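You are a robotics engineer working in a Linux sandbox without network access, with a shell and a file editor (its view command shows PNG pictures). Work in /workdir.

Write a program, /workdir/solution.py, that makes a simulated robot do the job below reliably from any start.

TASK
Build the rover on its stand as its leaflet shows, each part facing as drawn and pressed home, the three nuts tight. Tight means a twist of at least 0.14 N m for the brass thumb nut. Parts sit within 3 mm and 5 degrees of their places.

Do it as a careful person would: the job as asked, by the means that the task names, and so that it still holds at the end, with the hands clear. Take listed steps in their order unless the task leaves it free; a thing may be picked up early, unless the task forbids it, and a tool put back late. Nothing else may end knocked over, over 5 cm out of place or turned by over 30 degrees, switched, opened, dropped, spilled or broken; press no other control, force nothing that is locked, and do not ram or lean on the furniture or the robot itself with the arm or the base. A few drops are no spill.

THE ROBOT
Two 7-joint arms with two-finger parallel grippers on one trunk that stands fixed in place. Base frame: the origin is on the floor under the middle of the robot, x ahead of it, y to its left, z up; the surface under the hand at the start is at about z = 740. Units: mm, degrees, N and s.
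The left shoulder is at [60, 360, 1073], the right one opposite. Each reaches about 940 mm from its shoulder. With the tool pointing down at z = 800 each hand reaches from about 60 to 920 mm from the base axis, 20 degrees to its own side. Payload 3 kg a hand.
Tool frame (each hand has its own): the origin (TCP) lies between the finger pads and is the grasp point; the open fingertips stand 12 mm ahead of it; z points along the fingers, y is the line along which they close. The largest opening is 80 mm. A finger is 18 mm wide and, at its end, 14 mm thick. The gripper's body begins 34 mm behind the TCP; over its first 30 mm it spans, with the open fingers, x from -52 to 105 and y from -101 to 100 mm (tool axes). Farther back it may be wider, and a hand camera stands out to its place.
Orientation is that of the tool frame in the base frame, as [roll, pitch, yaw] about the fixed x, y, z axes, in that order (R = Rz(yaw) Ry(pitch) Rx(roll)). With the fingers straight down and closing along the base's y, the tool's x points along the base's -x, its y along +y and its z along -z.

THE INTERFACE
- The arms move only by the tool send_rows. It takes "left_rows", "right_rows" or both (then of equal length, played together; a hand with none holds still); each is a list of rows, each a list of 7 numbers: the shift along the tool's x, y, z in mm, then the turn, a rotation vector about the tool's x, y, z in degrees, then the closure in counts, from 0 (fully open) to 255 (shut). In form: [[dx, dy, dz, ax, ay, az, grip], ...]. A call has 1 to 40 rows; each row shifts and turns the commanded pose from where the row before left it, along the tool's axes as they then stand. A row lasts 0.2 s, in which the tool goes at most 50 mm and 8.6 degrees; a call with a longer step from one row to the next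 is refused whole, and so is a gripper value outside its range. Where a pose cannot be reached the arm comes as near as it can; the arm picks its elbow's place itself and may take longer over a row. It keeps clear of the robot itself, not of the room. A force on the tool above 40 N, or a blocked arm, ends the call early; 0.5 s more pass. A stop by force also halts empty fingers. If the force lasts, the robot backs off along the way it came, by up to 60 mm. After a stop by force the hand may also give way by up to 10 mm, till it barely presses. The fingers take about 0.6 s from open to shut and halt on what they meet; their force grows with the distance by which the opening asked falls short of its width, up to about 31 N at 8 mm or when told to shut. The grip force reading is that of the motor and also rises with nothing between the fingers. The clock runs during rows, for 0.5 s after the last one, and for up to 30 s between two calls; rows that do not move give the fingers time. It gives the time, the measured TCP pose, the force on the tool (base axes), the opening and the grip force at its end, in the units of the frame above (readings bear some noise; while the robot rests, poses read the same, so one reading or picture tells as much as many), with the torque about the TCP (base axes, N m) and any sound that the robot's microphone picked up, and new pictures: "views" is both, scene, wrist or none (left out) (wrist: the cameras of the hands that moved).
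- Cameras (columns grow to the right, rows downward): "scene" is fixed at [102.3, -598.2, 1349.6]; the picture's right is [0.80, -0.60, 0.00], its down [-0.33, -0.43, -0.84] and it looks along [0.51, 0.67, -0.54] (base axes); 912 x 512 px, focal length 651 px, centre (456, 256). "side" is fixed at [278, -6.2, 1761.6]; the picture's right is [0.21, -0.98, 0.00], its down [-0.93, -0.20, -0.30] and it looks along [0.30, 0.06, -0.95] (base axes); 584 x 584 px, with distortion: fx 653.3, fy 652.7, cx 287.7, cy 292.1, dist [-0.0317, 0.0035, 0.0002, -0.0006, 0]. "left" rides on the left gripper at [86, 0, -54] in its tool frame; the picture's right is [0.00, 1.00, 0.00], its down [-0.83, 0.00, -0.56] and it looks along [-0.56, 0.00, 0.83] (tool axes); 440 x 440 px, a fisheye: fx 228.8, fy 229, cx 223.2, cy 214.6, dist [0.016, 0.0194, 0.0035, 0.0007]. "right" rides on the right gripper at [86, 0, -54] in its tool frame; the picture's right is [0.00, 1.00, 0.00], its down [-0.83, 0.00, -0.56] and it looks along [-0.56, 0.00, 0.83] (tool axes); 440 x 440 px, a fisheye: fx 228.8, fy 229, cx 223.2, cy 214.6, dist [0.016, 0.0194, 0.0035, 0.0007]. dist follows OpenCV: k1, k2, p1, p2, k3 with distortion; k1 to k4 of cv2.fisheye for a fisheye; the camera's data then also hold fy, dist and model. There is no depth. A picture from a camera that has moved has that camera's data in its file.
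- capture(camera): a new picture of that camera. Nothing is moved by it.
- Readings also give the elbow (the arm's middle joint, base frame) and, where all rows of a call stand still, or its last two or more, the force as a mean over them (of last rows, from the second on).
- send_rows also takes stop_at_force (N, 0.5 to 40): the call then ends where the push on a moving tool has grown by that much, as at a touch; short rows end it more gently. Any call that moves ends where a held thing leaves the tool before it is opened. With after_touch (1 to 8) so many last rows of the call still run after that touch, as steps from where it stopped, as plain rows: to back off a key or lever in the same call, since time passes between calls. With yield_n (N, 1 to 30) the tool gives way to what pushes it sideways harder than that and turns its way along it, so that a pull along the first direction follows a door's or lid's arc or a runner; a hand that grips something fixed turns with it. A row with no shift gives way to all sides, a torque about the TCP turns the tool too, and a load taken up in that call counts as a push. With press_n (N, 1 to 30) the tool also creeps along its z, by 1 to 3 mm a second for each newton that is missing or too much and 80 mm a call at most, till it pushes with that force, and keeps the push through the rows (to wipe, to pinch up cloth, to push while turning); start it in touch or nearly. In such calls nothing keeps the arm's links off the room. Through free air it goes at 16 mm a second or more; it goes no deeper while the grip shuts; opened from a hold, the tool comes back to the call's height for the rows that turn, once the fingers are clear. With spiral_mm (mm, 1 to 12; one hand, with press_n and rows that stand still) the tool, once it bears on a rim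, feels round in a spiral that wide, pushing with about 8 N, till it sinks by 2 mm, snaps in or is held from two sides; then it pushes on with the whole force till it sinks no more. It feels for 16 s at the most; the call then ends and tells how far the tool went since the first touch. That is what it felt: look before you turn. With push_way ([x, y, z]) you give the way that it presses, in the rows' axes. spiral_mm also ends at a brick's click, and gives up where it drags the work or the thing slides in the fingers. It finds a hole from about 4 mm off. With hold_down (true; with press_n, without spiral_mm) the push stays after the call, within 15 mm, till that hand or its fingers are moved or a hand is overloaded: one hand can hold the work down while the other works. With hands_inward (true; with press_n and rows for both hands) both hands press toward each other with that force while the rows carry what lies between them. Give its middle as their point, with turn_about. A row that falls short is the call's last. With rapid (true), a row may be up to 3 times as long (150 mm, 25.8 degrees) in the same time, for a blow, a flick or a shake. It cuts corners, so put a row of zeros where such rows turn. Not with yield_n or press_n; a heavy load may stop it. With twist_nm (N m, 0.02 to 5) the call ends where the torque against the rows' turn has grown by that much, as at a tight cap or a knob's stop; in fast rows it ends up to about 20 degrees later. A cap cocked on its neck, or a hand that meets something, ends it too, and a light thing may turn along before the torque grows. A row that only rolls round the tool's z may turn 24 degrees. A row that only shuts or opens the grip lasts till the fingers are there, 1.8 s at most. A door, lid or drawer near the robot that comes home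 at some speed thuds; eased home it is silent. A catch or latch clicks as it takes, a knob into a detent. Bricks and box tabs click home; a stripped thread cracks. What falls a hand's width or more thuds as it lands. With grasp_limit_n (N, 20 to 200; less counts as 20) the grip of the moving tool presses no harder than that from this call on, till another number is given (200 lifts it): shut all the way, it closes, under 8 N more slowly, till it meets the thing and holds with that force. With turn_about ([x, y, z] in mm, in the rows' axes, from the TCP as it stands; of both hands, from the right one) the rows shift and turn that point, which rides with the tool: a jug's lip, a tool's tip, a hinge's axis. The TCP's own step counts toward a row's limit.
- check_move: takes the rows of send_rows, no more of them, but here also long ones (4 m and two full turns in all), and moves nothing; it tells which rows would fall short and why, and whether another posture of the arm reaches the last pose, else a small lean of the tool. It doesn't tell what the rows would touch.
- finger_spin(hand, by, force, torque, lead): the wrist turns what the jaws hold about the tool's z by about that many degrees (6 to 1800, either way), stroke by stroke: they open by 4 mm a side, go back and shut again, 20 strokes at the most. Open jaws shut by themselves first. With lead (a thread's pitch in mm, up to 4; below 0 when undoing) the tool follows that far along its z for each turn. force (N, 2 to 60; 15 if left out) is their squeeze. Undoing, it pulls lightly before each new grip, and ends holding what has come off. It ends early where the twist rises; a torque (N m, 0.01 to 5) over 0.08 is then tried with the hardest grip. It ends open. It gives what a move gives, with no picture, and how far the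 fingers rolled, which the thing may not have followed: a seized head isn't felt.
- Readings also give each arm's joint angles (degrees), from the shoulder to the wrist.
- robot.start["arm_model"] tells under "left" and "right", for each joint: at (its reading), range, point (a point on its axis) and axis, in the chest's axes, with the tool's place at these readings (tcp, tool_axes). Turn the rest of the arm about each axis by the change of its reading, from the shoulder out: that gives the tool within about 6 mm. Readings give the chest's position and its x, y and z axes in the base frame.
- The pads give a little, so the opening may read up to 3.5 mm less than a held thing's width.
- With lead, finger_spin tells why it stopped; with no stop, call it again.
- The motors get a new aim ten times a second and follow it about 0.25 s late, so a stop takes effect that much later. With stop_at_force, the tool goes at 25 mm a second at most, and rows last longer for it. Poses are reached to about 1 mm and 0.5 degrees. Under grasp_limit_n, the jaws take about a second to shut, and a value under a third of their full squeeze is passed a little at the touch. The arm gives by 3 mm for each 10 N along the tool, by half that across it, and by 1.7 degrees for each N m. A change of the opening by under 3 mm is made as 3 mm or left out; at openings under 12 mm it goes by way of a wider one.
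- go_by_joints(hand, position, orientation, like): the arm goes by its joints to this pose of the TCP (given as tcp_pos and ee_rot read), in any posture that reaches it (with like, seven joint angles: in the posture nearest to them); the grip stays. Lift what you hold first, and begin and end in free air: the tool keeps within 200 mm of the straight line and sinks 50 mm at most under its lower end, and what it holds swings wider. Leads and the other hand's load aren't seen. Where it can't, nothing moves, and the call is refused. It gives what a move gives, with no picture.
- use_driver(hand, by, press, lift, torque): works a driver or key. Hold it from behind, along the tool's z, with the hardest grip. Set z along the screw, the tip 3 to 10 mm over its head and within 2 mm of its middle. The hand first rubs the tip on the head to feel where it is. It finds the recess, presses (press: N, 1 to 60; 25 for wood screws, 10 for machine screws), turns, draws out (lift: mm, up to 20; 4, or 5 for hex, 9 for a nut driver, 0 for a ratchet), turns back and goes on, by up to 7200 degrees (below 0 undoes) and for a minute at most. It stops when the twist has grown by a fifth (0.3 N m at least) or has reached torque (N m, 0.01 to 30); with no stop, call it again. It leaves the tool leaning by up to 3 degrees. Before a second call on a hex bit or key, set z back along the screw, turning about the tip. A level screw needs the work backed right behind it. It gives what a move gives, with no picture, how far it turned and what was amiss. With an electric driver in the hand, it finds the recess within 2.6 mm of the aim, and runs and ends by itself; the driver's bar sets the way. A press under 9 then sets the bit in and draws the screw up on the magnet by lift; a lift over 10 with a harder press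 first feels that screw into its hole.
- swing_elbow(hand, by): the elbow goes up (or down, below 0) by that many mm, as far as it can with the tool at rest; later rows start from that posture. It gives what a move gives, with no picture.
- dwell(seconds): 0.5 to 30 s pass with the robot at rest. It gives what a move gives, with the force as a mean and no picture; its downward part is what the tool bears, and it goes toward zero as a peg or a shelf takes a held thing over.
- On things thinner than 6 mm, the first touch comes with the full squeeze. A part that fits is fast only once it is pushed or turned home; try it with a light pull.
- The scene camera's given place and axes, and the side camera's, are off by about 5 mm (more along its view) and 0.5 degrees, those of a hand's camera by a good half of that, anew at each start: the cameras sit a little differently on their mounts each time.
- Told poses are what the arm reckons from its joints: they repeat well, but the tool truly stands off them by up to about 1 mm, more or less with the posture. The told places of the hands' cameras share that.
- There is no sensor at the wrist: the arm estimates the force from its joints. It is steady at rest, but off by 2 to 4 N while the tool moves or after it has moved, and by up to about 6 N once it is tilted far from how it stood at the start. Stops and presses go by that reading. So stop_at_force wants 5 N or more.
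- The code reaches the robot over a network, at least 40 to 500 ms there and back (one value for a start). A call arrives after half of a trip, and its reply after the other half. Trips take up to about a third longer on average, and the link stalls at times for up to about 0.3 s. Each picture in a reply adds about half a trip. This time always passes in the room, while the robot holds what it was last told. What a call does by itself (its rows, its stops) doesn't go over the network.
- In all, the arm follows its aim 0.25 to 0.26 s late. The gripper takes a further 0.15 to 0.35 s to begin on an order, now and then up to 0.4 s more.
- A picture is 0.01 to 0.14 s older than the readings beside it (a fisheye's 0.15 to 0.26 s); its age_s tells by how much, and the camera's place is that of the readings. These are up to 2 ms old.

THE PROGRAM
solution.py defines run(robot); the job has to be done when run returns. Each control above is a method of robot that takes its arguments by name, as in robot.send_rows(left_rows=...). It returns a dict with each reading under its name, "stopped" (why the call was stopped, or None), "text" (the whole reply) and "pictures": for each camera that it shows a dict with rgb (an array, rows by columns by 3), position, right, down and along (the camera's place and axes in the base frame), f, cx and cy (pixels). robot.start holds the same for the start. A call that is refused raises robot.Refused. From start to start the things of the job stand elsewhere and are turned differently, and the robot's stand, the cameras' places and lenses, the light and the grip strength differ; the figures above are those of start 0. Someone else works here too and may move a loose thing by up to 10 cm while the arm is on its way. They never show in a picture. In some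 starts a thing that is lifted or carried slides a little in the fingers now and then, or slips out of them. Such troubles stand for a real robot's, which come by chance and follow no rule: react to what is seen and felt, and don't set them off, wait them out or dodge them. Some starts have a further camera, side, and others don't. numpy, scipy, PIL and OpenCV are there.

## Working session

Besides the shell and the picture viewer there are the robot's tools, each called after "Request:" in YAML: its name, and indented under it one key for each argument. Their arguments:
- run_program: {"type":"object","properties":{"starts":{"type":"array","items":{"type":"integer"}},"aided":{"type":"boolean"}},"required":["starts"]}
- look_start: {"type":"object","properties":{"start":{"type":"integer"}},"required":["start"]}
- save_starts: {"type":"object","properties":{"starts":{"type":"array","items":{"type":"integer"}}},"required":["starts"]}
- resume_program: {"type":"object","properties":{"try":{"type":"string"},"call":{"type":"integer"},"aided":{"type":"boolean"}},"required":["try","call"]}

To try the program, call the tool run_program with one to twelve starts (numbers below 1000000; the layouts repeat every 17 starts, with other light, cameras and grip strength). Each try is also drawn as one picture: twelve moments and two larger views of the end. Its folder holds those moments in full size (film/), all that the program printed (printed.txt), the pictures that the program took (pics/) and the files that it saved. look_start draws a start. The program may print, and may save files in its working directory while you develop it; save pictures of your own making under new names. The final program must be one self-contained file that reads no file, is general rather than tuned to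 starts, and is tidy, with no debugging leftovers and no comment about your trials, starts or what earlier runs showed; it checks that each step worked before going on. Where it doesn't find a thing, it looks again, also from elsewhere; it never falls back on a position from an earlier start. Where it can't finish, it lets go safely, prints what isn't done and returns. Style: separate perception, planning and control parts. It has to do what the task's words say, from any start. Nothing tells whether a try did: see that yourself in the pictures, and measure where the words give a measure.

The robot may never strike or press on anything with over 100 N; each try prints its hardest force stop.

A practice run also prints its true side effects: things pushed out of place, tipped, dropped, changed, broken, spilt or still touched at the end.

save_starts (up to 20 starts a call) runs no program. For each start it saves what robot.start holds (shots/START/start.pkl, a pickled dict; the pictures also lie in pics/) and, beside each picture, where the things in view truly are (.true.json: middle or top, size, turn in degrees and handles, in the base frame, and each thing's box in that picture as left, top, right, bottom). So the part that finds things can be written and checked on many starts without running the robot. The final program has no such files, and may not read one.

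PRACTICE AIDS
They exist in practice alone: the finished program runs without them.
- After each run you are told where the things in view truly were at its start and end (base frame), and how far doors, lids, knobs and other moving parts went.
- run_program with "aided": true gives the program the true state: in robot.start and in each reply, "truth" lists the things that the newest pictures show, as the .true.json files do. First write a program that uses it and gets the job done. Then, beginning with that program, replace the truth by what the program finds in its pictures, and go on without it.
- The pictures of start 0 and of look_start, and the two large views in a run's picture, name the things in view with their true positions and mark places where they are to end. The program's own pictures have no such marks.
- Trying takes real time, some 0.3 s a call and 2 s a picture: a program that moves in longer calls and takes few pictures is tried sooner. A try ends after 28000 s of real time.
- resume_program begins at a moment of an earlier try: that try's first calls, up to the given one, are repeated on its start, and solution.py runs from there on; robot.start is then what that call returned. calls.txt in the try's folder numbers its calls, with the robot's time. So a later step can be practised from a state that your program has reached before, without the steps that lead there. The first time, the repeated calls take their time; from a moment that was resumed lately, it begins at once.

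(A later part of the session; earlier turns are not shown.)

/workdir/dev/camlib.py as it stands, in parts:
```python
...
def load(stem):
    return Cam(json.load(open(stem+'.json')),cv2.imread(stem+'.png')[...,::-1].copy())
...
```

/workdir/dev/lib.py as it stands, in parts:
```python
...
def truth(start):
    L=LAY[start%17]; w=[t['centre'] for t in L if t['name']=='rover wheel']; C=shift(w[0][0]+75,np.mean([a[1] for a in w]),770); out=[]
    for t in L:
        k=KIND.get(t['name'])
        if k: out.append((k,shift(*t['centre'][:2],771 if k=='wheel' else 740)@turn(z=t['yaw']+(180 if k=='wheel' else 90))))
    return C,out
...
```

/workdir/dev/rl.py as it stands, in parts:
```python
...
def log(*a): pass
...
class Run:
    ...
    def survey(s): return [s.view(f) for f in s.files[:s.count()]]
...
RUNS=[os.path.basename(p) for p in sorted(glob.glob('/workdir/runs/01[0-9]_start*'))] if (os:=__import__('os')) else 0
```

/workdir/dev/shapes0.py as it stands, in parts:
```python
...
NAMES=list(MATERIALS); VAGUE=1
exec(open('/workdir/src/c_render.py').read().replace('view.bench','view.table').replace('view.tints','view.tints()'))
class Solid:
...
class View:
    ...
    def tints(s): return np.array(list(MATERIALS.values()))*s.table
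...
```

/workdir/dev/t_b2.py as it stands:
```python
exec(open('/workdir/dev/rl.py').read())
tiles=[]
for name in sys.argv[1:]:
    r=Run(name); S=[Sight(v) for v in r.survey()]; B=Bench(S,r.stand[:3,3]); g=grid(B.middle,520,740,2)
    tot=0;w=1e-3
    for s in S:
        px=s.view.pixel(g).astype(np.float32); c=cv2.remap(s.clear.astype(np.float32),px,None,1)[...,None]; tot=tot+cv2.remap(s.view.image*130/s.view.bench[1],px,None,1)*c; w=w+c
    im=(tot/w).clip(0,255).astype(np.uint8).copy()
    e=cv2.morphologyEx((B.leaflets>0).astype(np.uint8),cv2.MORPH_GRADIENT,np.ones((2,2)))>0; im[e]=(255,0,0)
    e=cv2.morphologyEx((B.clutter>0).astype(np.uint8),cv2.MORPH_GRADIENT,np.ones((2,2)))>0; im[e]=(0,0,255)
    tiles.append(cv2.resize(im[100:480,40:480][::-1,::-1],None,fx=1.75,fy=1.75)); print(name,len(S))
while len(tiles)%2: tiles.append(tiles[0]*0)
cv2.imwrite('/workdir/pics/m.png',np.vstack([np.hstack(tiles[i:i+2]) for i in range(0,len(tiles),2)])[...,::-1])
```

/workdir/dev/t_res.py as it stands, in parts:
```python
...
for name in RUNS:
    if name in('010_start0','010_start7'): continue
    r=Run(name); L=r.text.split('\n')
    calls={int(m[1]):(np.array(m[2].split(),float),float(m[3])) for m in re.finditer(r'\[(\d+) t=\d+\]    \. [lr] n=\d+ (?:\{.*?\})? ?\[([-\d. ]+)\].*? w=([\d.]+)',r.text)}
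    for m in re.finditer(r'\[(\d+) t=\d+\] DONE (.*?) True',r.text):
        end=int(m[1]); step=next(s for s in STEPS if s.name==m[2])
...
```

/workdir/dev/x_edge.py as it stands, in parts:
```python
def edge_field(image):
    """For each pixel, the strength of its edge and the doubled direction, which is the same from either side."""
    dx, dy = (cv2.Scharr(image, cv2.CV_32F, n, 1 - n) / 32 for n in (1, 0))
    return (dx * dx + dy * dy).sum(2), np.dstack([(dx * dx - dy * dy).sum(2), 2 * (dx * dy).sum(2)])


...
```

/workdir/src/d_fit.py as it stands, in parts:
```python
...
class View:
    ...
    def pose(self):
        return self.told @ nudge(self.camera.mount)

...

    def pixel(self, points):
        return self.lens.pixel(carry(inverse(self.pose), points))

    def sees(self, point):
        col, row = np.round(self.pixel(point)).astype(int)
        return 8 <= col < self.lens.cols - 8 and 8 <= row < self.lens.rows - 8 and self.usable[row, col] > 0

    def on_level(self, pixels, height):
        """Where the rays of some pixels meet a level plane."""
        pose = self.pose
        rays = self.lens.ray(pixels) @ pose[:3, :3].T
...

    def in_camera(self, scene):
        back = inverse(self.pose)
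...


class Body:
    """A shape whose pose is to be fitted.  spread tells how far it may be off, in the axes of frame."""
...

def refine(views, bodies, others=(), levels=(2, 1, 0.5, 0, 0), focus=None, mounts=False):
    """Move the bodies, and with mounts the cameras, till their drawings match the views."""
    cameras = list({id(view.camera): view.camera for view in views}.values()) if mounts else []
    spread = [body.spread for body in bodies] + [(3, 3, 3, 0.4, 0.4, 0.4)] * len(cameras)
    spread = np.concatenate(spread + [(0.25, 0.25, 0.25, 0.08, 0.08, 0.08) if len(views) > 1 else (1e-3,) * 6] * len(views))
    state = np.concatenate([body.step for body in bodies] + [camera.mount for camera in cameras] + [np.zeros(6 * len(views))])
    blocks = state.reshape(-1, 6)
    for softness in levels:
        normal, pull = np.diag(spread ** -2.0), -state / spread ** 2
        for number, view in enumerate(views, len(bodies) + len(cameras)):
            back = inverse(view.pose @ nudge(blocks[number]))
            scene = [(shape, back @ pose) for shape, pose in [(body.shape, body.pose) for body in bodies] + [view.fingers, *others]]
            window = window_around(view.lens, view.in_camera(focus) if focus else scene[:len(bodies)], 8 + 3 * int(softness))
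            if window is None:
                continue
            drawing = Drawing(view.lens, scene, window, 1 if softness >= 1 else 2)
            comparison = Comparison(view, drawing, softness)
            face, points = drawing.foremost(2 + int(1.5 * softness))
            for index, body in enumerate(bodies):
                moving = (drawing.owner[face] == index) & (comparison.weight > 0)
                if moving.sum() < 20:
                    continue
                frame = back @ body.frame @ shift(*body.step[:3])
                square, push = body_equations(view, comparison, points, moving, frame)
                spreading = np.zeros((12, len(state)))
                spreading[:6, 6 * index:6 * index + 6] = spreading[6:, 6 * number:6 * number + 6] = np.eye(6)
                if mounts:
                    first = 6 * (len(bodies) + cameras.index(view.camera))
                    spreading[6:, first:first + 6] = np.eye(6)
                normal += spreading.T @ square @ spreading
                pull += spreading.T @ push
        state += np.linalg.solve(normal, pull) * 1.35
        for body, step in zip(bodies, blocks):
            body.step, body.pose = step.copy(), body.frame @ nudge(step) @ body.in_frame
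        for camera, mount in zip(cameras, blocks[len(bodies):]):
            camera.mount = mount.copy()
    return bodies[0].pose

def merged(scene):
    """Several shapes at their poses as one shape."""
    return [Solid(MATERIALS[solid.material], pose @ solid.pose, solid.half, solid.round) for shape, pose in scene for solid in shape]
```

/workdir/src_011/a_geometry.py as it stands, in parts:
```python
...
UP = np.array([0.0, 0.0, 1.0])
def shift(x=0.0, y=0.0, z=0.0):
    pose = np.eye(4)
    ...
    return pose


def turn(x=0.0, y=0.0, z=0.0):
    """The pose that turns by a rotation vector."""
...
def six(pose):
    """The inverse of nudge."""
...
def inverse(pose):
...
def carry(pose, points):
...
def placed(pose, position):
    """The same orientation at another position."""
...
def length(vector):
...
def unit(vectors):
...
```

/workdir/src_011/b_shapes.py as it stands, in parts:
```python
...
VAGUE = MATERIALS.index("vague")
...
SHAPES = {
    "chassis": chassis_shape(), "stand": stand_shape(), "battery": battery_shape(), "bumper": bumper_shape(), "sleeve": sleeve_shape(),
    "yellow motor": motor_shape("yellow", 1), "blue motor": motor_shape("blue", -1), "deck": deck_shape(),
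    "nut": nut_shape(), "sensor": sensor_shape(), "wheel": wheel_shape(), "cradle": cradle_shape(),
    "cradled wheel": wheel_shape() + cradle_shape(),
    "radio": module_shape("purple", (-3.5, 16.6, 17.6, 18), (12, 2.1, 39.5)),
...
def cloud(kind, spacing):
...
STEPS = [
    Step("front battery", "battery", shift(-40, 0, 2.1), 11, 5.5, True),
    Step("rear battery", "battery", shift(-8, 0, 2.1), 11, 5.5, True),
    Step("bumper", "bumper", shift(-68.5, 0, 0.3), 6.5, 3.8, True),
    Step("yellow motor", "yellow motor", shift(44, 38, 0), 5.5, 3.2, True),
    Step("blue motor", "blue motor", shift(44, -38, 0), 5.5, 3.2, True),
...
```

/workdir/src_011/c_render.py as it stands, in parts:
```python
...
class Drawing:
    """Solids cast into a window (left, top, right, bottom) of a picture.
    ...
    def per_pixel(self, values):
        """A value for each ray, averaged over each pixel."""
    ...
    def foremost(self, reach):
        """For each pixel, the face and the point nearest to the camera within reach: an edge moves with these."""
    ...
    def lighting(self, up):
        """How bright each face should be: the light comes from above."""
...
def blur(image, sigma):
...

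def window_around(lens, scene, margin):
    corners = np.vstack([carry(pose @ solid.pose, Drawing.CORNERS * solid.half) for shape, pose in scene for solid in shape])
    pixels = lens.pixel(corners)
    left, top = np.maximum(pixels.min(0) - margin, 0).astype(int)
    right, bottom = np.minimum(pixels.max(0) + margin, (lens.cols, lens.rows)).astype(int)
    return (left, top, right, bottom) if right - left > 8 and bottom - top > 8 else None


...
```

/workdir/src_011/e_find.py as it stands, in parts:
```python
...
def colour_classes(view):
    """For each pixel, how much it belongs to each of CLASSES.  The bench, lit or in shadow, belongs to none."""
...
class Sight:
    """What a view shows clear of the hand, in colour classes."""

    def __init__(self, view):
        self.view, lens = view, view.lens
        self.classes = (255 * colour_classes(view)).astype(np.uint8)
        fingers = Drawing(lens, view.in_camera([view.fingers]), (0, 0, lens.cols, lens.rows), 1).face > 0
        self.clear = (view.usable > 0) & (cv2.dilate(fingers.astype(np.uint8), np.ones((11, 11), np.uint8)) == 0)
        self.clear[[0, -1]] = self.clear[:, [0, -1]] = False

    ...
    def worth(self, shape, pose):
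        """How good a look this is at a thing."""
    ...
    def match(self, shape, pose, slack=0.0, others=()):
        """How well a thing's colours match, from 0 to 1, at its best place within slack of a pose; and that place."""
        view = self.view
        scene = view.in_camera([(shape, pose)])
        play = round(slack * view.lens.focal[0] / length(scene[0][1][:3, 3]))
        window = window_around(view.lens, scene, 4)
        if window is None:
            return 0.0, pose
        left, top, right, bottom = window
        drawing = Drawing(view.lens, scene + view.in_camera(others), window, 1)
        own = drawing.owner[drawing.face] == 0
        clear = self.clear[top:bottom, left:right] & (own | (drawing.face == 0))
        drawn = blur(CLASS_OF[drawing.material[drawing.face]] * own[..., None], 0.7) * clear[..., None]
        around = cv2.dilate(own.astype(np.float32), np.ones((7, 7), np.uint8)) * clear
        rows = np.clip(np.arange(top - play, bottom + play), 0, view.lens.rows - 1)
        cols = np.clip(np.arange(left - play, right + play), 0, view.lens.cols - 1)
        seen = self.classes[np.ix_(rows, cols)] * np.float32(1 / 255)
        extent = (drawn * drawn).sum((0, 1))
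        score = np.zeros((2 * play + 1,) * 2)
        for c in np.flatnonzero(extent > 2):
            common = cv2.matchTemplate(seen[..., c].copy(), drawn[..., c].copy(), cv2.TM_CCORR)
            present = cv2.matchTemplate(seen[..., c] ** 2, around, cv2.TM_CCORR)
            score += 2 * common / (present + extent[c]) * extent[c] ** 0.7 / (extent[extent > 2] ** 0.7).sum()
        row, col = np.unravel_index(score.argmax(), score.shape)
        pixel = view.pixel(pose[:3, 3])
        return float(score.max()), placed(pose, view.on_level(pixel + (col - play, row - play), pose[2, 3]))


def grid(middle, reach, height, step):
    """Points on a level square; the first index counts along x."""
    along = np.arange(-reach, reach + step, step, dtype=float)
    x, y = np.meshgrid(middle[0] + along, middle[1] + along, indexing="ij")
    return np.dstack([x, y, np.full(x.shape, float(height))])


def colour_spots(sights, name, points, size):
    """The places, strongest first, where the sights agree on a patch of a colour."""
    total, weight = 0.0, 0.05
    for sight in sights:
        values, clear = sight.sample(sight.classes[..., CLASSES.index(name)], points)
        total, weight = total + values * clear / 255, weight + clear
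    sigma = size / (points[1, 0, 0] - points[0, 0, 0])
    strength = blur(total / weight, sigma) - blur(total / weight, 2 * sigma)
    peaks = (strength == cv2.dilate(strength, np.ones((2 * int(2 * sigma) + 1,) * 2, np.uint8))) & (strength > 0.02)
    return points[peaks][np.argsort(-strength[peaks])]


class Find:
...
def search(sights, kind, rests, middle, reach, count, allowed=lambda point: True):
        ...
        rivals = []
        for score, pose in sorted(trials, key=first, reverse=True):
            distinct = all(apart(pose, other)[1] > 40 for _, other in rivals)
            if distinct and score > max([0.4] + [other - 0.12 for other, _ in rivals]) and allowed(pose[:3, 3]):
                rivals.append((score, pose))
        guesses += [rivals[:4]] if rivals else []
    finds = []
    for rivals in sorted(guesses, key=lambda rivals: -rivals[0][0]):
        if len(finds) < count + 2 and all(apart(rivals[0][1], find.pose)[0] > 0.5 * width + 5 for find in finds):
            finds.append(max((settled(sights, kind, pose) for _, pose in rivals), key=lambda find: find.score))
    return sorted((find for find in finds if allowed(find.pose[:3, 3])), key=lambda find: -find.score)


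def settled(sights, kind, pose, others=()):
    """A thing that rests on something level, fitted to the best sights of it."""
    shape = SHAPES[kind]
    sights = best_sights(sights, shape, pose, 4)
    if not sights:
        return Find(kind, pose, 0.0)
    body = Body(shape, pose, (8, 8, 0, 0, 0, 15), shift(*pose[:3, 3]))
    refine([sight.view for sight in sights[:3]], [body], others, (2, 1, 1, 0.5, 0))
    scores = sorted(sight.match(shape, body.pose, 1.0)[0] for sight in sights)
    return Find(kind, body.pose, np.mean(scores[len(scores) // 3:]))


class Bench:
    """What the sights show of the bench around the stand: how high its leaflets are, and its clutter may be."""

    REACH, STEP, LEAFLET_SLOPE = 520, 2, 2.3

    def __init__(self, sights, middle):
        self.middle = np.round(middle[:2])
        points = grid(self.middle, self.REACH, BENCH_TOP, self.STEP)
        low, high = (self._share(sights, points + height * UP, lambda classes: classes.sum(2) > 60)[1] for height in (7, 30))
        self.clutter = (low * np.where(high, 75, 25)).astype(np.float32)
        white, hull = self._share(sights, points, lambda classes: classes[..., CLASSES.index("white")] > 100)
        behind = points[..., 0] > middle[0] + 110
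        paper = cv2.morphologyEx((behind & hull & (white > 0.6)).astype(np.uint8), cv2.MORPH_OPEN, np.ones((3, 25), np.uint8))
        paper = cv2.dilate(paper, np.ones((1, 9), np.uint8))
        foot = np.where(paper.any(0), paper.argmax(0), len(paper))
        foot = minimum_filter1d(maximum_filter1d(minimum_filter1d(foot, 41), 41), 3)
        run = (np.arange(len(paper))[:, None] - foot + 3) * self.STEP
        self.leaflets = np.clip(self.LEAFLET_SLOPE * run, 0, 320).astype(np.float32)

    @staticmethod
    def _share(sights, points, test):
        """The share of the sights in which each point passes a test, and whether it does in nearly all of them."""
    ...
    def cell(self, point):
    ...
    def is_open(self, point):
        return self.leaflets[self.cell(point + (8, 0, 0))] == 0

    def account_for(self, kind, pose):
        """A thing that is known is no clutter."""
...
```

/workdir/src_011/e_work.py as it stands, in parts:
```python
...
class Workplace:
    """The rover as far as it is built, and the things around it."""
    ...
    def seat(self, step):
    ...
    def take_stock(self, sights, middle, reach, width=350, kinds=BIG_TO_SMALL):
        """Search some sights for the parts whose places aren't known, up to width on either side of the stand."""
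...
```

```bash
cd /workdir; python3 - <<'EOF'
s=open('src/c_render.py').read()
s=s.replace('''def window_around(''','''def edge_field(image, bench, floor, reach):
    """For each pixel, the doubled direction of its edge, which is the same from either side; faint edges count for less."""
    dx, dy = (cv2.Scharr(np.log(image + 0.15 * bench.mean()).astype(np.float32), cv2.CV_32F, n, 1 - n) / 32 for n in (1, 0))
    strongest = cv2.dilate((dx * dx + dy * dy).sum(2), np.ones((reach, reach), np.uint8))
    return np.dstack([(dx * dx - dy * dy).sum(2), 2 * (dx * dy).sum(2)]) / (strongest + 3 * floor ** 2)[..., None]


def window_around(''')
open('src/c_render.py','w').write(s)

s=open('src/d_fit.py').read()
s=s.replace("levels=(2, 1, 0.5, 0, 0), focus=None, mounts=False)","levels=(2, 1, 0.5, 0, 0), mounts=False)")
s=s.replace("view.in_camera(focus) if focus else scene[:len(bodies)]","scene[:len(bodies)]")
s=s.replace('''                    first = 6 * (len(bodies) + cameras.index(view.camera))
                    spreading[6:, first:first + 6] = np.eye(6)''','''                    column = 6 * (len(bodies) + cameras.index(view.camera))
                    spreading[6:, column:column + 6] = np.eye(6)''')
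s=s.replace('''    def pixel(self, points):
        return self.lens.pixel(carry(inverse(self.pose), points))

    def sees(self, point):
        col, row = np.round(self.pixel(point)).astype(int)
        return 8 <= col < self.lens.cols - 8 and 8 <= row < self.lens.rows - 8 and self.usable[row, col] > 0
''','''    def edges(self, reach):
        return edge_field(blur(self.image, 0.6), self.bench, 0.02, reach)

    def pixel(self, points):
        return self.lens.pixel(carry(inverse(self.pose), points))
''')
s=s.replace('''def merged(scene):''','''def slide_between(before, after, shape, pose):
    """How a held part, at a pose in the tool's frame, has slid along the pads from one view to the next.

    Gives the change of that pose, and how well the part's edges agree after it."""
    scene = before.in_camera([(shape, before.tool @ pose), before.fingers])
    left, top, right, bottom = window = window_around(before.lens, scene[:1], 5)
    drawing = Drawing(before.lens, scene, window, 1)
    face, points = drawing.foremost(2)
    fingers = cv2.dilate((drawing.owner[drawing.face] == 1).astype(np.uint8), np.ones((9, 9), np.uint8))
    edges, target = before.edges(5)[top:bottom, left:right], after.edges(5)
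    usable = (drawing.owner[face] == 0) & (fingers == 0) & (before.usable[top:bottom, left:right] > 0)
    strong = usable & (np.linalg.norm(edges, axis=2) > 0.5)
    if strong.sum() < 20:
        return np.eye(4), 1.0
    eye, few = inverse(before.tool) @ before.pose, np.s_[::strong.sum() // 400 + 1]
    points, edges = carry(eye, points[strong][few]), edges[strong][few]
    middle, pinch = points.mean(0), 7 * UP
    ray = unit((middle - eye[:3, 3]) * (1, 0, 1))
    shifts = np.array([a * ray + b * np.cross(ray, (0, 1, 0)) for a in np.arange(-9, 9.1) for b in np.arange(-9, 9.1, 0.25)])
    options = []
    for pitch in np.arange(-30, 30.1, 1.5):
        spin = shift(*middle) @ turn(y=pitch) @ shift(*-middle)
        pixels = before.lens.pixel(carry(inverse(eye), carry(spin, points) + shifts[:, None])).astype(np.float32)
        scores = (cv2.remap(target, pixels, None, cv2.INTER_LINEAR) * edges).sum((1, 2)) / (edges * edges).sum()
        ways = carry(spin, pinch) - pinch + shifts
        merits = scores - 0.012 * np.hypot(np.linalg.norm(ways * (2, 1, 1), axis=1), pitch / 2)
        options.append((merits.max(), shift(*shifts[merits.argmax()]) @ spin, scores[merits.argmax()]))
        if pitch == 0:
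            options.append((scores[len(shifts) // 2] + 0.04, np.eye(4), scores[len(shifts) // 2]))
    return max(options, key=first)[1:]


def merged(scene):''')
open('src/d_fit.py','w').write(s)

s=open('src/e_find.py').read()
s=s.replace('''        self.classes = (255 * colour_classes(view)).astype(np.uint8)
''','''        self.classes, self.edges = (255 * colour_classes(view)).astype(np.uint8), view.edges(3)
''')
s=s.replace('"""What a view shows clear of the hand, in colour classes."""','"""What a view shows clear of the hand, in colour classes and edges."""')
s=s.replace('''        return float(score.max()), placed(pose, view.on_level(pixel + (col - play, row - play), pose[2, 3]))
''','''        return float(score.max()), placed(pose, view.on_level(pixel + (col - play, row - play), pose[2, 3]))

    def outline(self, shape, pose, others=()):
        """The share of a thing's edges that the picture shows."""
        view = self.view
        scene = view.in_camera([(shape, pose), view.fingers, *others])
        window = window_around(view.lens, scene[:1], 5)
        if window is None:
            return 0.0
        area, drawing = np.s_[window[1]:window[3], window[0]:window[2]], Drawing(view.lens, scene, window, 2)
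        colours = view.tints[drawing.material] * drawing.lighting(view.up)[:, None]
        colours[0] = view.bench
        own = (drawing.owner[drawing.foremost(2)[0]] == 0) & (view.usable[area] > 0)
        own &= blur(drawing.per_pixel((drawing.material == VAGUE)[drawing.face]), 1.0) < 0.05
        drawn = edge_field(blur(drawing.per_pixel(colours[drawing.face]), 1.0), view.bench, 0.04, 5) * own[..., None]
        return float((self.edges[area] * drawn).sum() / (np.linalg.norm(drawn, axis=2).sum() + 1))

    def likeness(self, shape, pose, others=()):
        """How well both the colours and the edges of a thing match at a pose."""
        colours = self.match(shape, pose, 1.0, others)[0]
        return min(0.5 * colours + self.outline(shape, pose, others), 1.3 * colours)
''')
s=s.replace("scores = sorted(sight.match(shape, body.pose, 1.0)[0] for sight in sights)","scores = sorted(sight.likeness(shape, body.pose, others) for sight in sights)")
s=s.replace("if len(finds) < count + 2 and all(","if len(finds) < 3 * count + 1 and all(")
s=s.replace('''    REACH, STEP, LEAFLET_SLOPE = 520, 2, 2.3
''','''    REACH, STEP, LEAFLET_SLOPE = 520, 2, 2.3
    FRONT_EDGE, WALL = -252, 350
''')
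s=s.replace('''        foot = minimum_filter1d(maximum_filter1d(minimum_filter1d(foot, 41), 41), 3)
''','''        foot = maximum_filter1d(minimum_filter1d(foot, 41), 41)
        foot = minimum_filter1d(np.where(foot < minimum_filter1d(foot, 81) + 15, foot, len(paper)), 3)
''')
s=s.replace('''        self.leaflets = np.clip(self.LEAFLET_SLOPE * run, 0, 320).astype(np.float32)
''','''        self.leaflets = np.clip(self.LEAFLET_SLOPE * run, 0, 320).astype(np.float32)
        self.leaflets[points[..., 0] > middle[0] + self.WALL] = 600
        self.clutter[points[..., 0] < middle[0] + self.FRONT_EDGE + 8] = 20
''')
s=s.replace('''        return self.leaflets[self.cell(point + (8, 0, 0))] == 0''','''        return point[0] > self.middle[0] + self.FRONT_EDGE + 5 and self.leaflets[self.cell(point + (8, 0, 0))] == 0''')
open('src/e_find.py','w').write(s)
EOF
grep -n "sees(" src/*; python3 dev/t_b2.py 011_start108 011_start104 011_start111 011_start113
```

```text
011_start108 13
011_start104 14
011_start111 13
011_start113 13
```

View /workdir/pics/m.png

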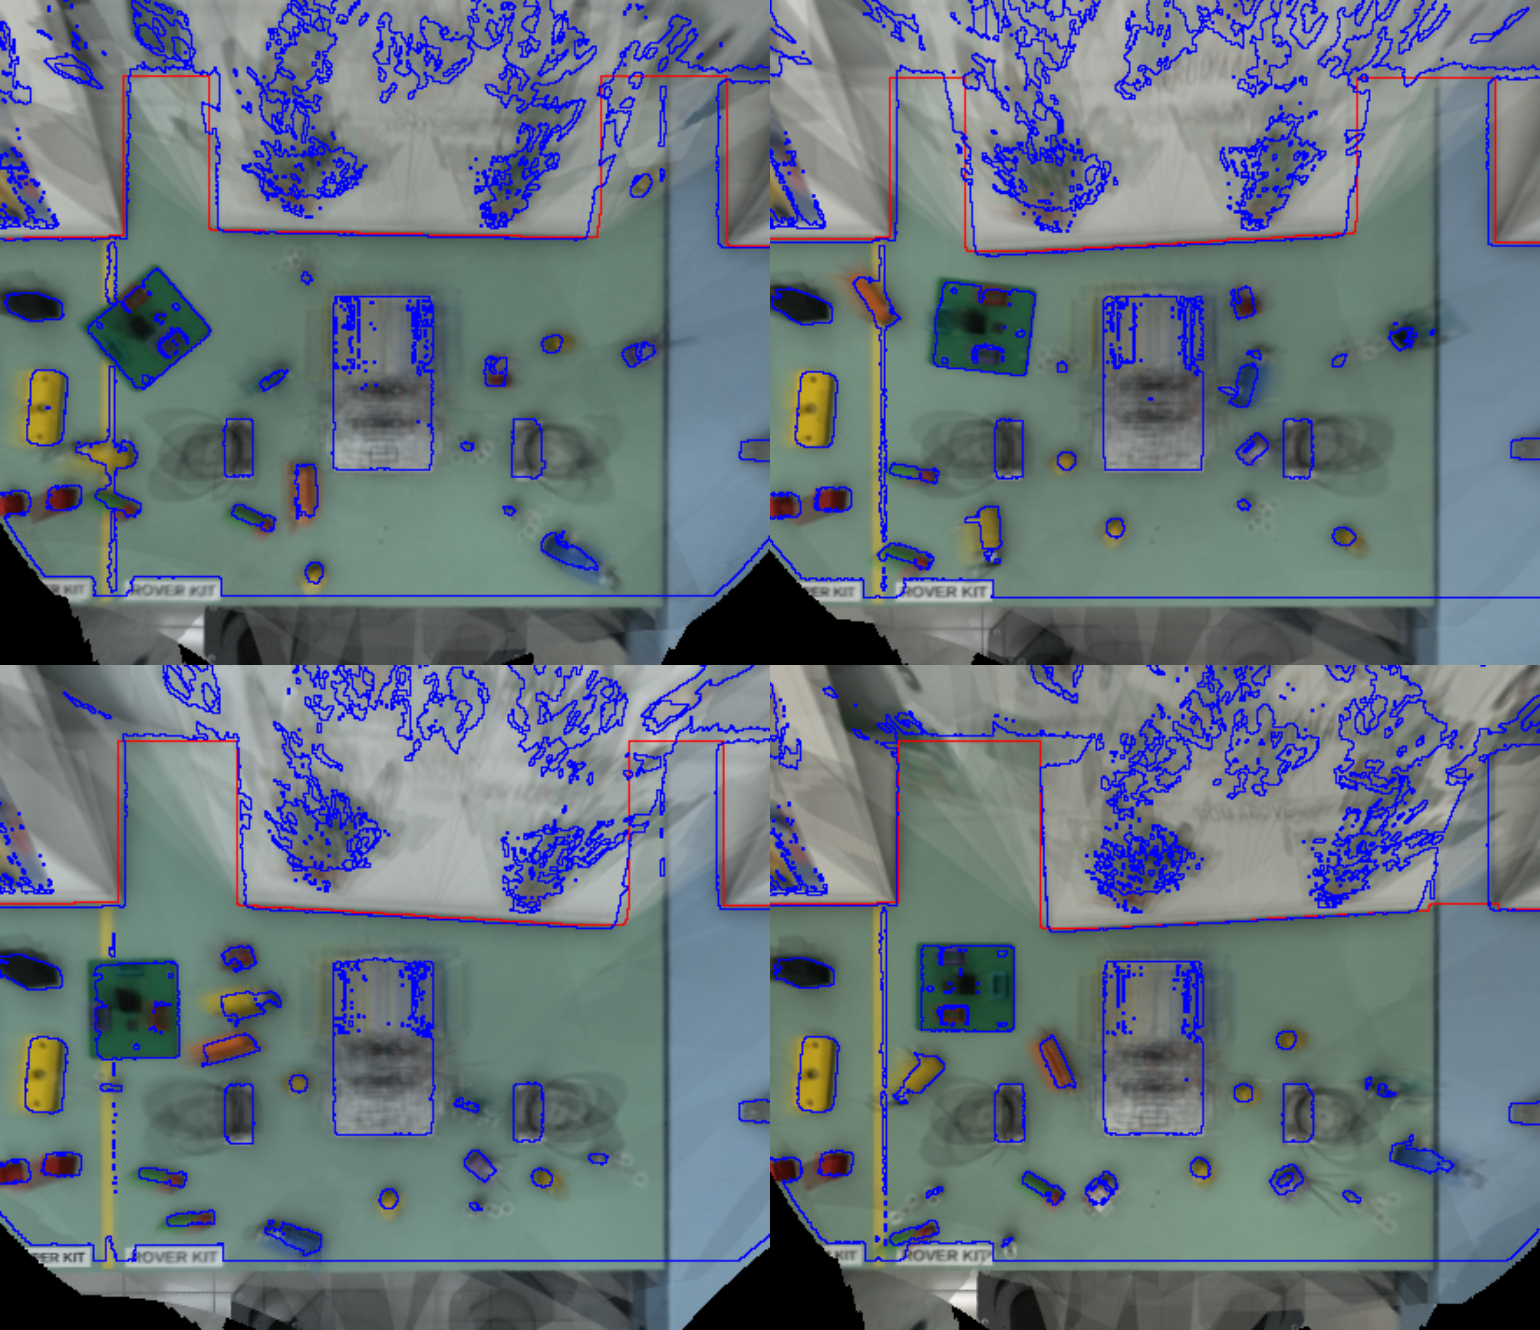

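```bash
cd /workdir; cat > dev/t_st2.py <<'EOF'
exec(open('/workdir/dev/rl.py').read())
def log(*a):
    if a[0]=='stock': LOG.append(a[1:])
for name in RUNS[int(sys.argv[1])::2]:
    r=Run(name); C,T=truth(r.start); V=r.survey(); S=[Sight(v) for v in V[1:]]; t=time.time(); LOG=[]
    W=Workplace.__new__(Workplace); W.chassis,W.stand=r.chassis,r.stand; W.bench=Bench(S,r.stand[:3,3]); W.bench.account_for('stand',r.stand)
    W.fitted,W.loose,W.cradles,W.impostors=[],[],[],[]
    W.take_stock(S,r.stand[:3,3],380); o=[]
    for kind,L in LOG:
        tr=[s for s,p,y in L if kind=='bumper' and s==L[0][0] or any(k==kind and length(np.array(p)-q[:2,3])<8 for k,q in T)]; fa=[s for s,p,y in L if s not in tr]
        n=sum(s.kind==kind for s in STEPS)
        o.append(f"{kind[:4]} {'/'.join(f'{s*100:.0f}' for s in tr)}{'!MISS' if len(tr)<n else ''}"+(f"({max(fa)*100:.0f})" if fa else ''))
    print(name[9:],' '.join(o),f'[{time.time()-t:.0f}s]',flush=True)
EOF
export OMP_NUM_THREADS=1; python3 dev/t_st2.py 0 > /tmp/a.txt & python3 dev/t_st2.py 1 > /tmp/b.txt; wait; cat /tmp/a.txt /tmp/b.txt
```

```text
0 deck 99 bump 103 yell 93(34) blue 91 whee 92/92 batt 97/97 sens 91 radi 91 driv 97 nut 109/105/105(37) slee 94/92/87(44) [8s]
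7 deck 97 bump 106 yell 88(34) blue 88 whee 96/94 batt 97/96 sens 79 radi 91 driv 93 nut 113/107/102(35) slee 83/80/80(42) [8s]
103 deck 101 bump 101 yell 97(37) blue 95 whee 98/94 batt 101/99 sens 81 radi 89 driv 96 nut 112/111/106(34) slee 96/96/77(46) [9s]
105 deck 94 bump 84 yell 93(32) blue 85 whee 94/94 batt 98/94 sens 83 radi 90 driv 94 nut 108/103/89(34) slee 95/83/79(48) [9s]
108 deck 100 bump 88 yell 88(38) blue 88 whee 94/92(20) batt 94/93 sens 87 radi 85 driv 93 nut 113/106/105(33) slee 92/88/84(46) [8s]
110 deck 95 bump 92 yell 95(35) blue 90 whee 92/89 batt 100/95 sens 96 radi 89 driv 82 nut 107/107/105(35) slee 86/81/80(42) [8s]
112 deck 99 bump 84 yell 94(38) blue 89 whee 96/95 batt 98/96 sens 85 radi 88 driv 84 nut 104/102/101(36) slee 84/80/78(39) [8s]
114 deck 97 bump 92 yell 91(35) blue 93 whee 93/91 batt 96/92 sens 88 radi 98 driv 93 nut 108/108/107(35) slee 96/81/78(43) [10s]
4 deck 100 bump 98 yell 98(35) blue 94 whee 99/93 batt 102/93 sens 83 radi 85 driv 98 nut 111/108/106(38) slee 91/91/85(42) [8s]
102 deck 93 bump 103 yell 92(32) blue 89 whee 93/90 batt 96/95 sens 91 radi 85 driv 93 nut 107/107/106(37) slee 96/88/84(46) [8s]
104 deck 102 bump 94 yell 98(34) blue 90 whee 99/95 batt 104/102 sens 89 radi 85 driv 91 nut 112/109/108(34) slee 96/88/84(46) [9s]
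107 deck 99 bump 95 yell 98(37) blue 96 whee 99/94 batt 102/94 sens 95 radi 81 driv 87 nut 110/105/87(37) slee 89/88/79(42) [8s]
109 deck 102 bump 105 yell 92(36) blue 91 whee 100/99 batt 97/96 sens 79 radi 87 driv 93 nut 113/106/104(35) slee 85/84/80(45) [8s]
111 deck 96 bump 101 yell 93(34) blue 92 whee 94/91 batt 99/97 sens 79 radi 83 driv 85 nut 113/108/104(38) slee 88/86/83(46) [8s]
113 deck 101 bump 107 yell 96(32) blue 85 whee 93/91 batt 100/99 sens 82 radi 84 driv 83 nut 111/110/106(38) slee 85/83/80(47) [9s]
```

```bash
cd /workdir; cat > dev/t_seat2.py <<'EOF'
exec(open('/workdir/dev/rl.py').read())
from collections import defaultdict
K=defaultdict(list)
for name in RUNS[int(sys.argv[1])::2]:
    if name in('010_start0','010_start7'): continue
    r=Run(name); fitted=[]
    for m in re.finditer(r'\[(\d+) t=\d+\] DONE (.*?) True',r.text):
        end=int(m[1]); step=next(s for s in STEPS if s.name==m[2])
        rec=[x for x in r.R if x['call']<=end and x['label']=='seat'][-1]; v,scene=r.rec(rec); S=Sight(v)
        rshape=merged([(SHAPES["chassis"], np.eye(4))] + [(SHAPES[s.kind], s.seat) for s in fitted])
        def check(step,extra):
            rover=Body(rshape,r.chassis,(0.8,0.8,0.4,0.05,0.05,0.6)); seat=r.chassis@step.seat; shape=SHAPES[step.kind]
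            middle=seat@shift(*cloud(step.kind,12).mean(0)); part=Body(shape,seat,(1,1,1.5,2,2,2),middle)
            refine([v],[part,rover],scene[2:],(2,1,1,0.5,0,0))
            e=six(inverse(rover.pose@step.seat@shift(*cloud(step.kind,12).mean(0)))@part.pose@shift(*cloud(step.kind,12).mean(0)))
            return S.likeness(shape,part.pose,[(rover.shape,rover.pose)]),length(e[:3]),length(e[3:])
        K[step.kind].append(check(step,0)); fitted.append(step)
        i=STEPS.index(step)
        if i+1<len(STEPS) and S.worth(SHAPES[STEPS[i+1].kind],r.chassis@STEPS[i+1].seat)>0:
            rshape=merged([(SHAPES["chassis"], np.eye(4))] + [(SHAPES[s.kind], s.seat) for s in fitted])
            K['absent '+STEPS[i+1].kind].append(check(STEPS[i+1],0))
pickle.dump(dict(K),open(f'/tmp/k{sys.argv[1]}.pkl','wb'))
EOF
export OMP_NUM_THREADS=1; python3 dev/t_seat2.py 0 & python3 dev/t_seat2.py 1; wait; python3 - <<'EOF'
import pickle,numpy as np
np.set_printoptions(precision=2,suppress=True,linewidth=200)
a,b=(pickle.load(open(f'/tmp/k{i}.pkl','rb')) for i in(0,1))
for k in sorted(set(a)|set(b)):
    v=np.array(a.get(k,[])+b.get(k,[])); print(f'{k:20}',len(v),'like',np.percentile(v[:,0],[0,10,50,100]),'dist',np.percentile(v[:,1],[50,90,100]),'ang',np.percentile(v[:,2],[50,90,100]))
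EOF
```

```text
absent battery       13 like [0.09 0.1  0.12 0.32] dist [1.28 2.21 2.33] ang [ 9.42 11.37 11.81]
absent blue motor    13 like [0.18 0.19 0.23 0.24] dist [1.26 1.98 2.96] ang [3.73 4.39 4.92]
absent bumper        13 like [0.   0.   0.   0.01] dist [1.25 1.65 1.88] ang [6.22 7.56 7.84]
absent deck          10 like [-0.    0.    0.01  0.02] dist [1.48 1.91 2.31] ang [2.54 3.61 3.93]
absent driver        6 like [0.22 0.22 0.25 0.33] dist [1.43 1.72 1.74] ang [2.7  3.69 3.93]
absent nut           21 like [-0.06 -0.02  0.    0.  ] dist [1.9  3.5  3.69] ang [1.65 3.4  4.1 ]
absent radio         5 like [0.17 0.17 0.2  0.26] dist [2.48 2.59 2.66] ang [2.37 2.5  2.51]
absent sensor        6 like [0.06 0.08 0.16 0.4 ] dist [1.82 2.47 2.53] ang [ 5.78 11.34 12.12]
absent sleeve        37 like [0.12 0.16 0.34 0.54] dist [1.02 2.01 3.05] ang [0.85 1.28 2.06]
absent wheel         7 like [0.01 0.01 0.02 0.04] dist [1.51 2.65 2.92] ang [0.99 1.52 1.55]
absent yellow motor  12 like [0.26 0.3  0.34 0.42] dist [1.8  2.58 3.42] ang [4.16 5.05 5.43]
battery              26 like [0.92 0.93 0.97 1.04] dist [0.55 0.87 0.97] ang [1.89 3.39 4.  ]
blue motor           13 like [0.78 0.81 0.88 0.92] dist [1.16 1.53 2.  ] ang [3.   4.09 4.72]
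bumper               13 like [0.93 0.93 0.99 1.11] dist [0.93 1.18 1.27] ang [1.33 1.96 3.21]
deck                 9 like [0.68 0.7  0.97 1.03] dist [0.65 1.21 1.4 ] ang [0.37 0.85 0.93]
driver               5 like [0.87 0.88 0.88 0.91] dist [0.86 1.29 1.58] ang [1.78 3.99 4.07]
nut                  21 like [0.89 0.92 0.98 1.04] dist [0.71 1.19 1.35] ang [1.78 2.63 4.26]
radio                5 like [0.89 0.89 0.9  0.96] dist [0.95 1.47 1.69] ang [1.96 2.02 2.06]
sensor               6 like [0.79 0.8  0.82 0.83] dist [1.79 2.25 2.47] ang [5.26 7.   7.37]
sleeve               36 like [0.61 0.69 0.76 1.02] dist [0.91 1.45 1.7 ] ang [1.53 2.94 3.67]
wheel                10 like [0.86 0.86 0.88 0.9 ] dist [1.73 2.1  2.44] ang [3.25 4.67 5.25]
yellow motor         13 like [0.84 0.85 0.88 0.97] dist [0.88 1.39 1.72] ang [1.45 4.46 5.44]
```

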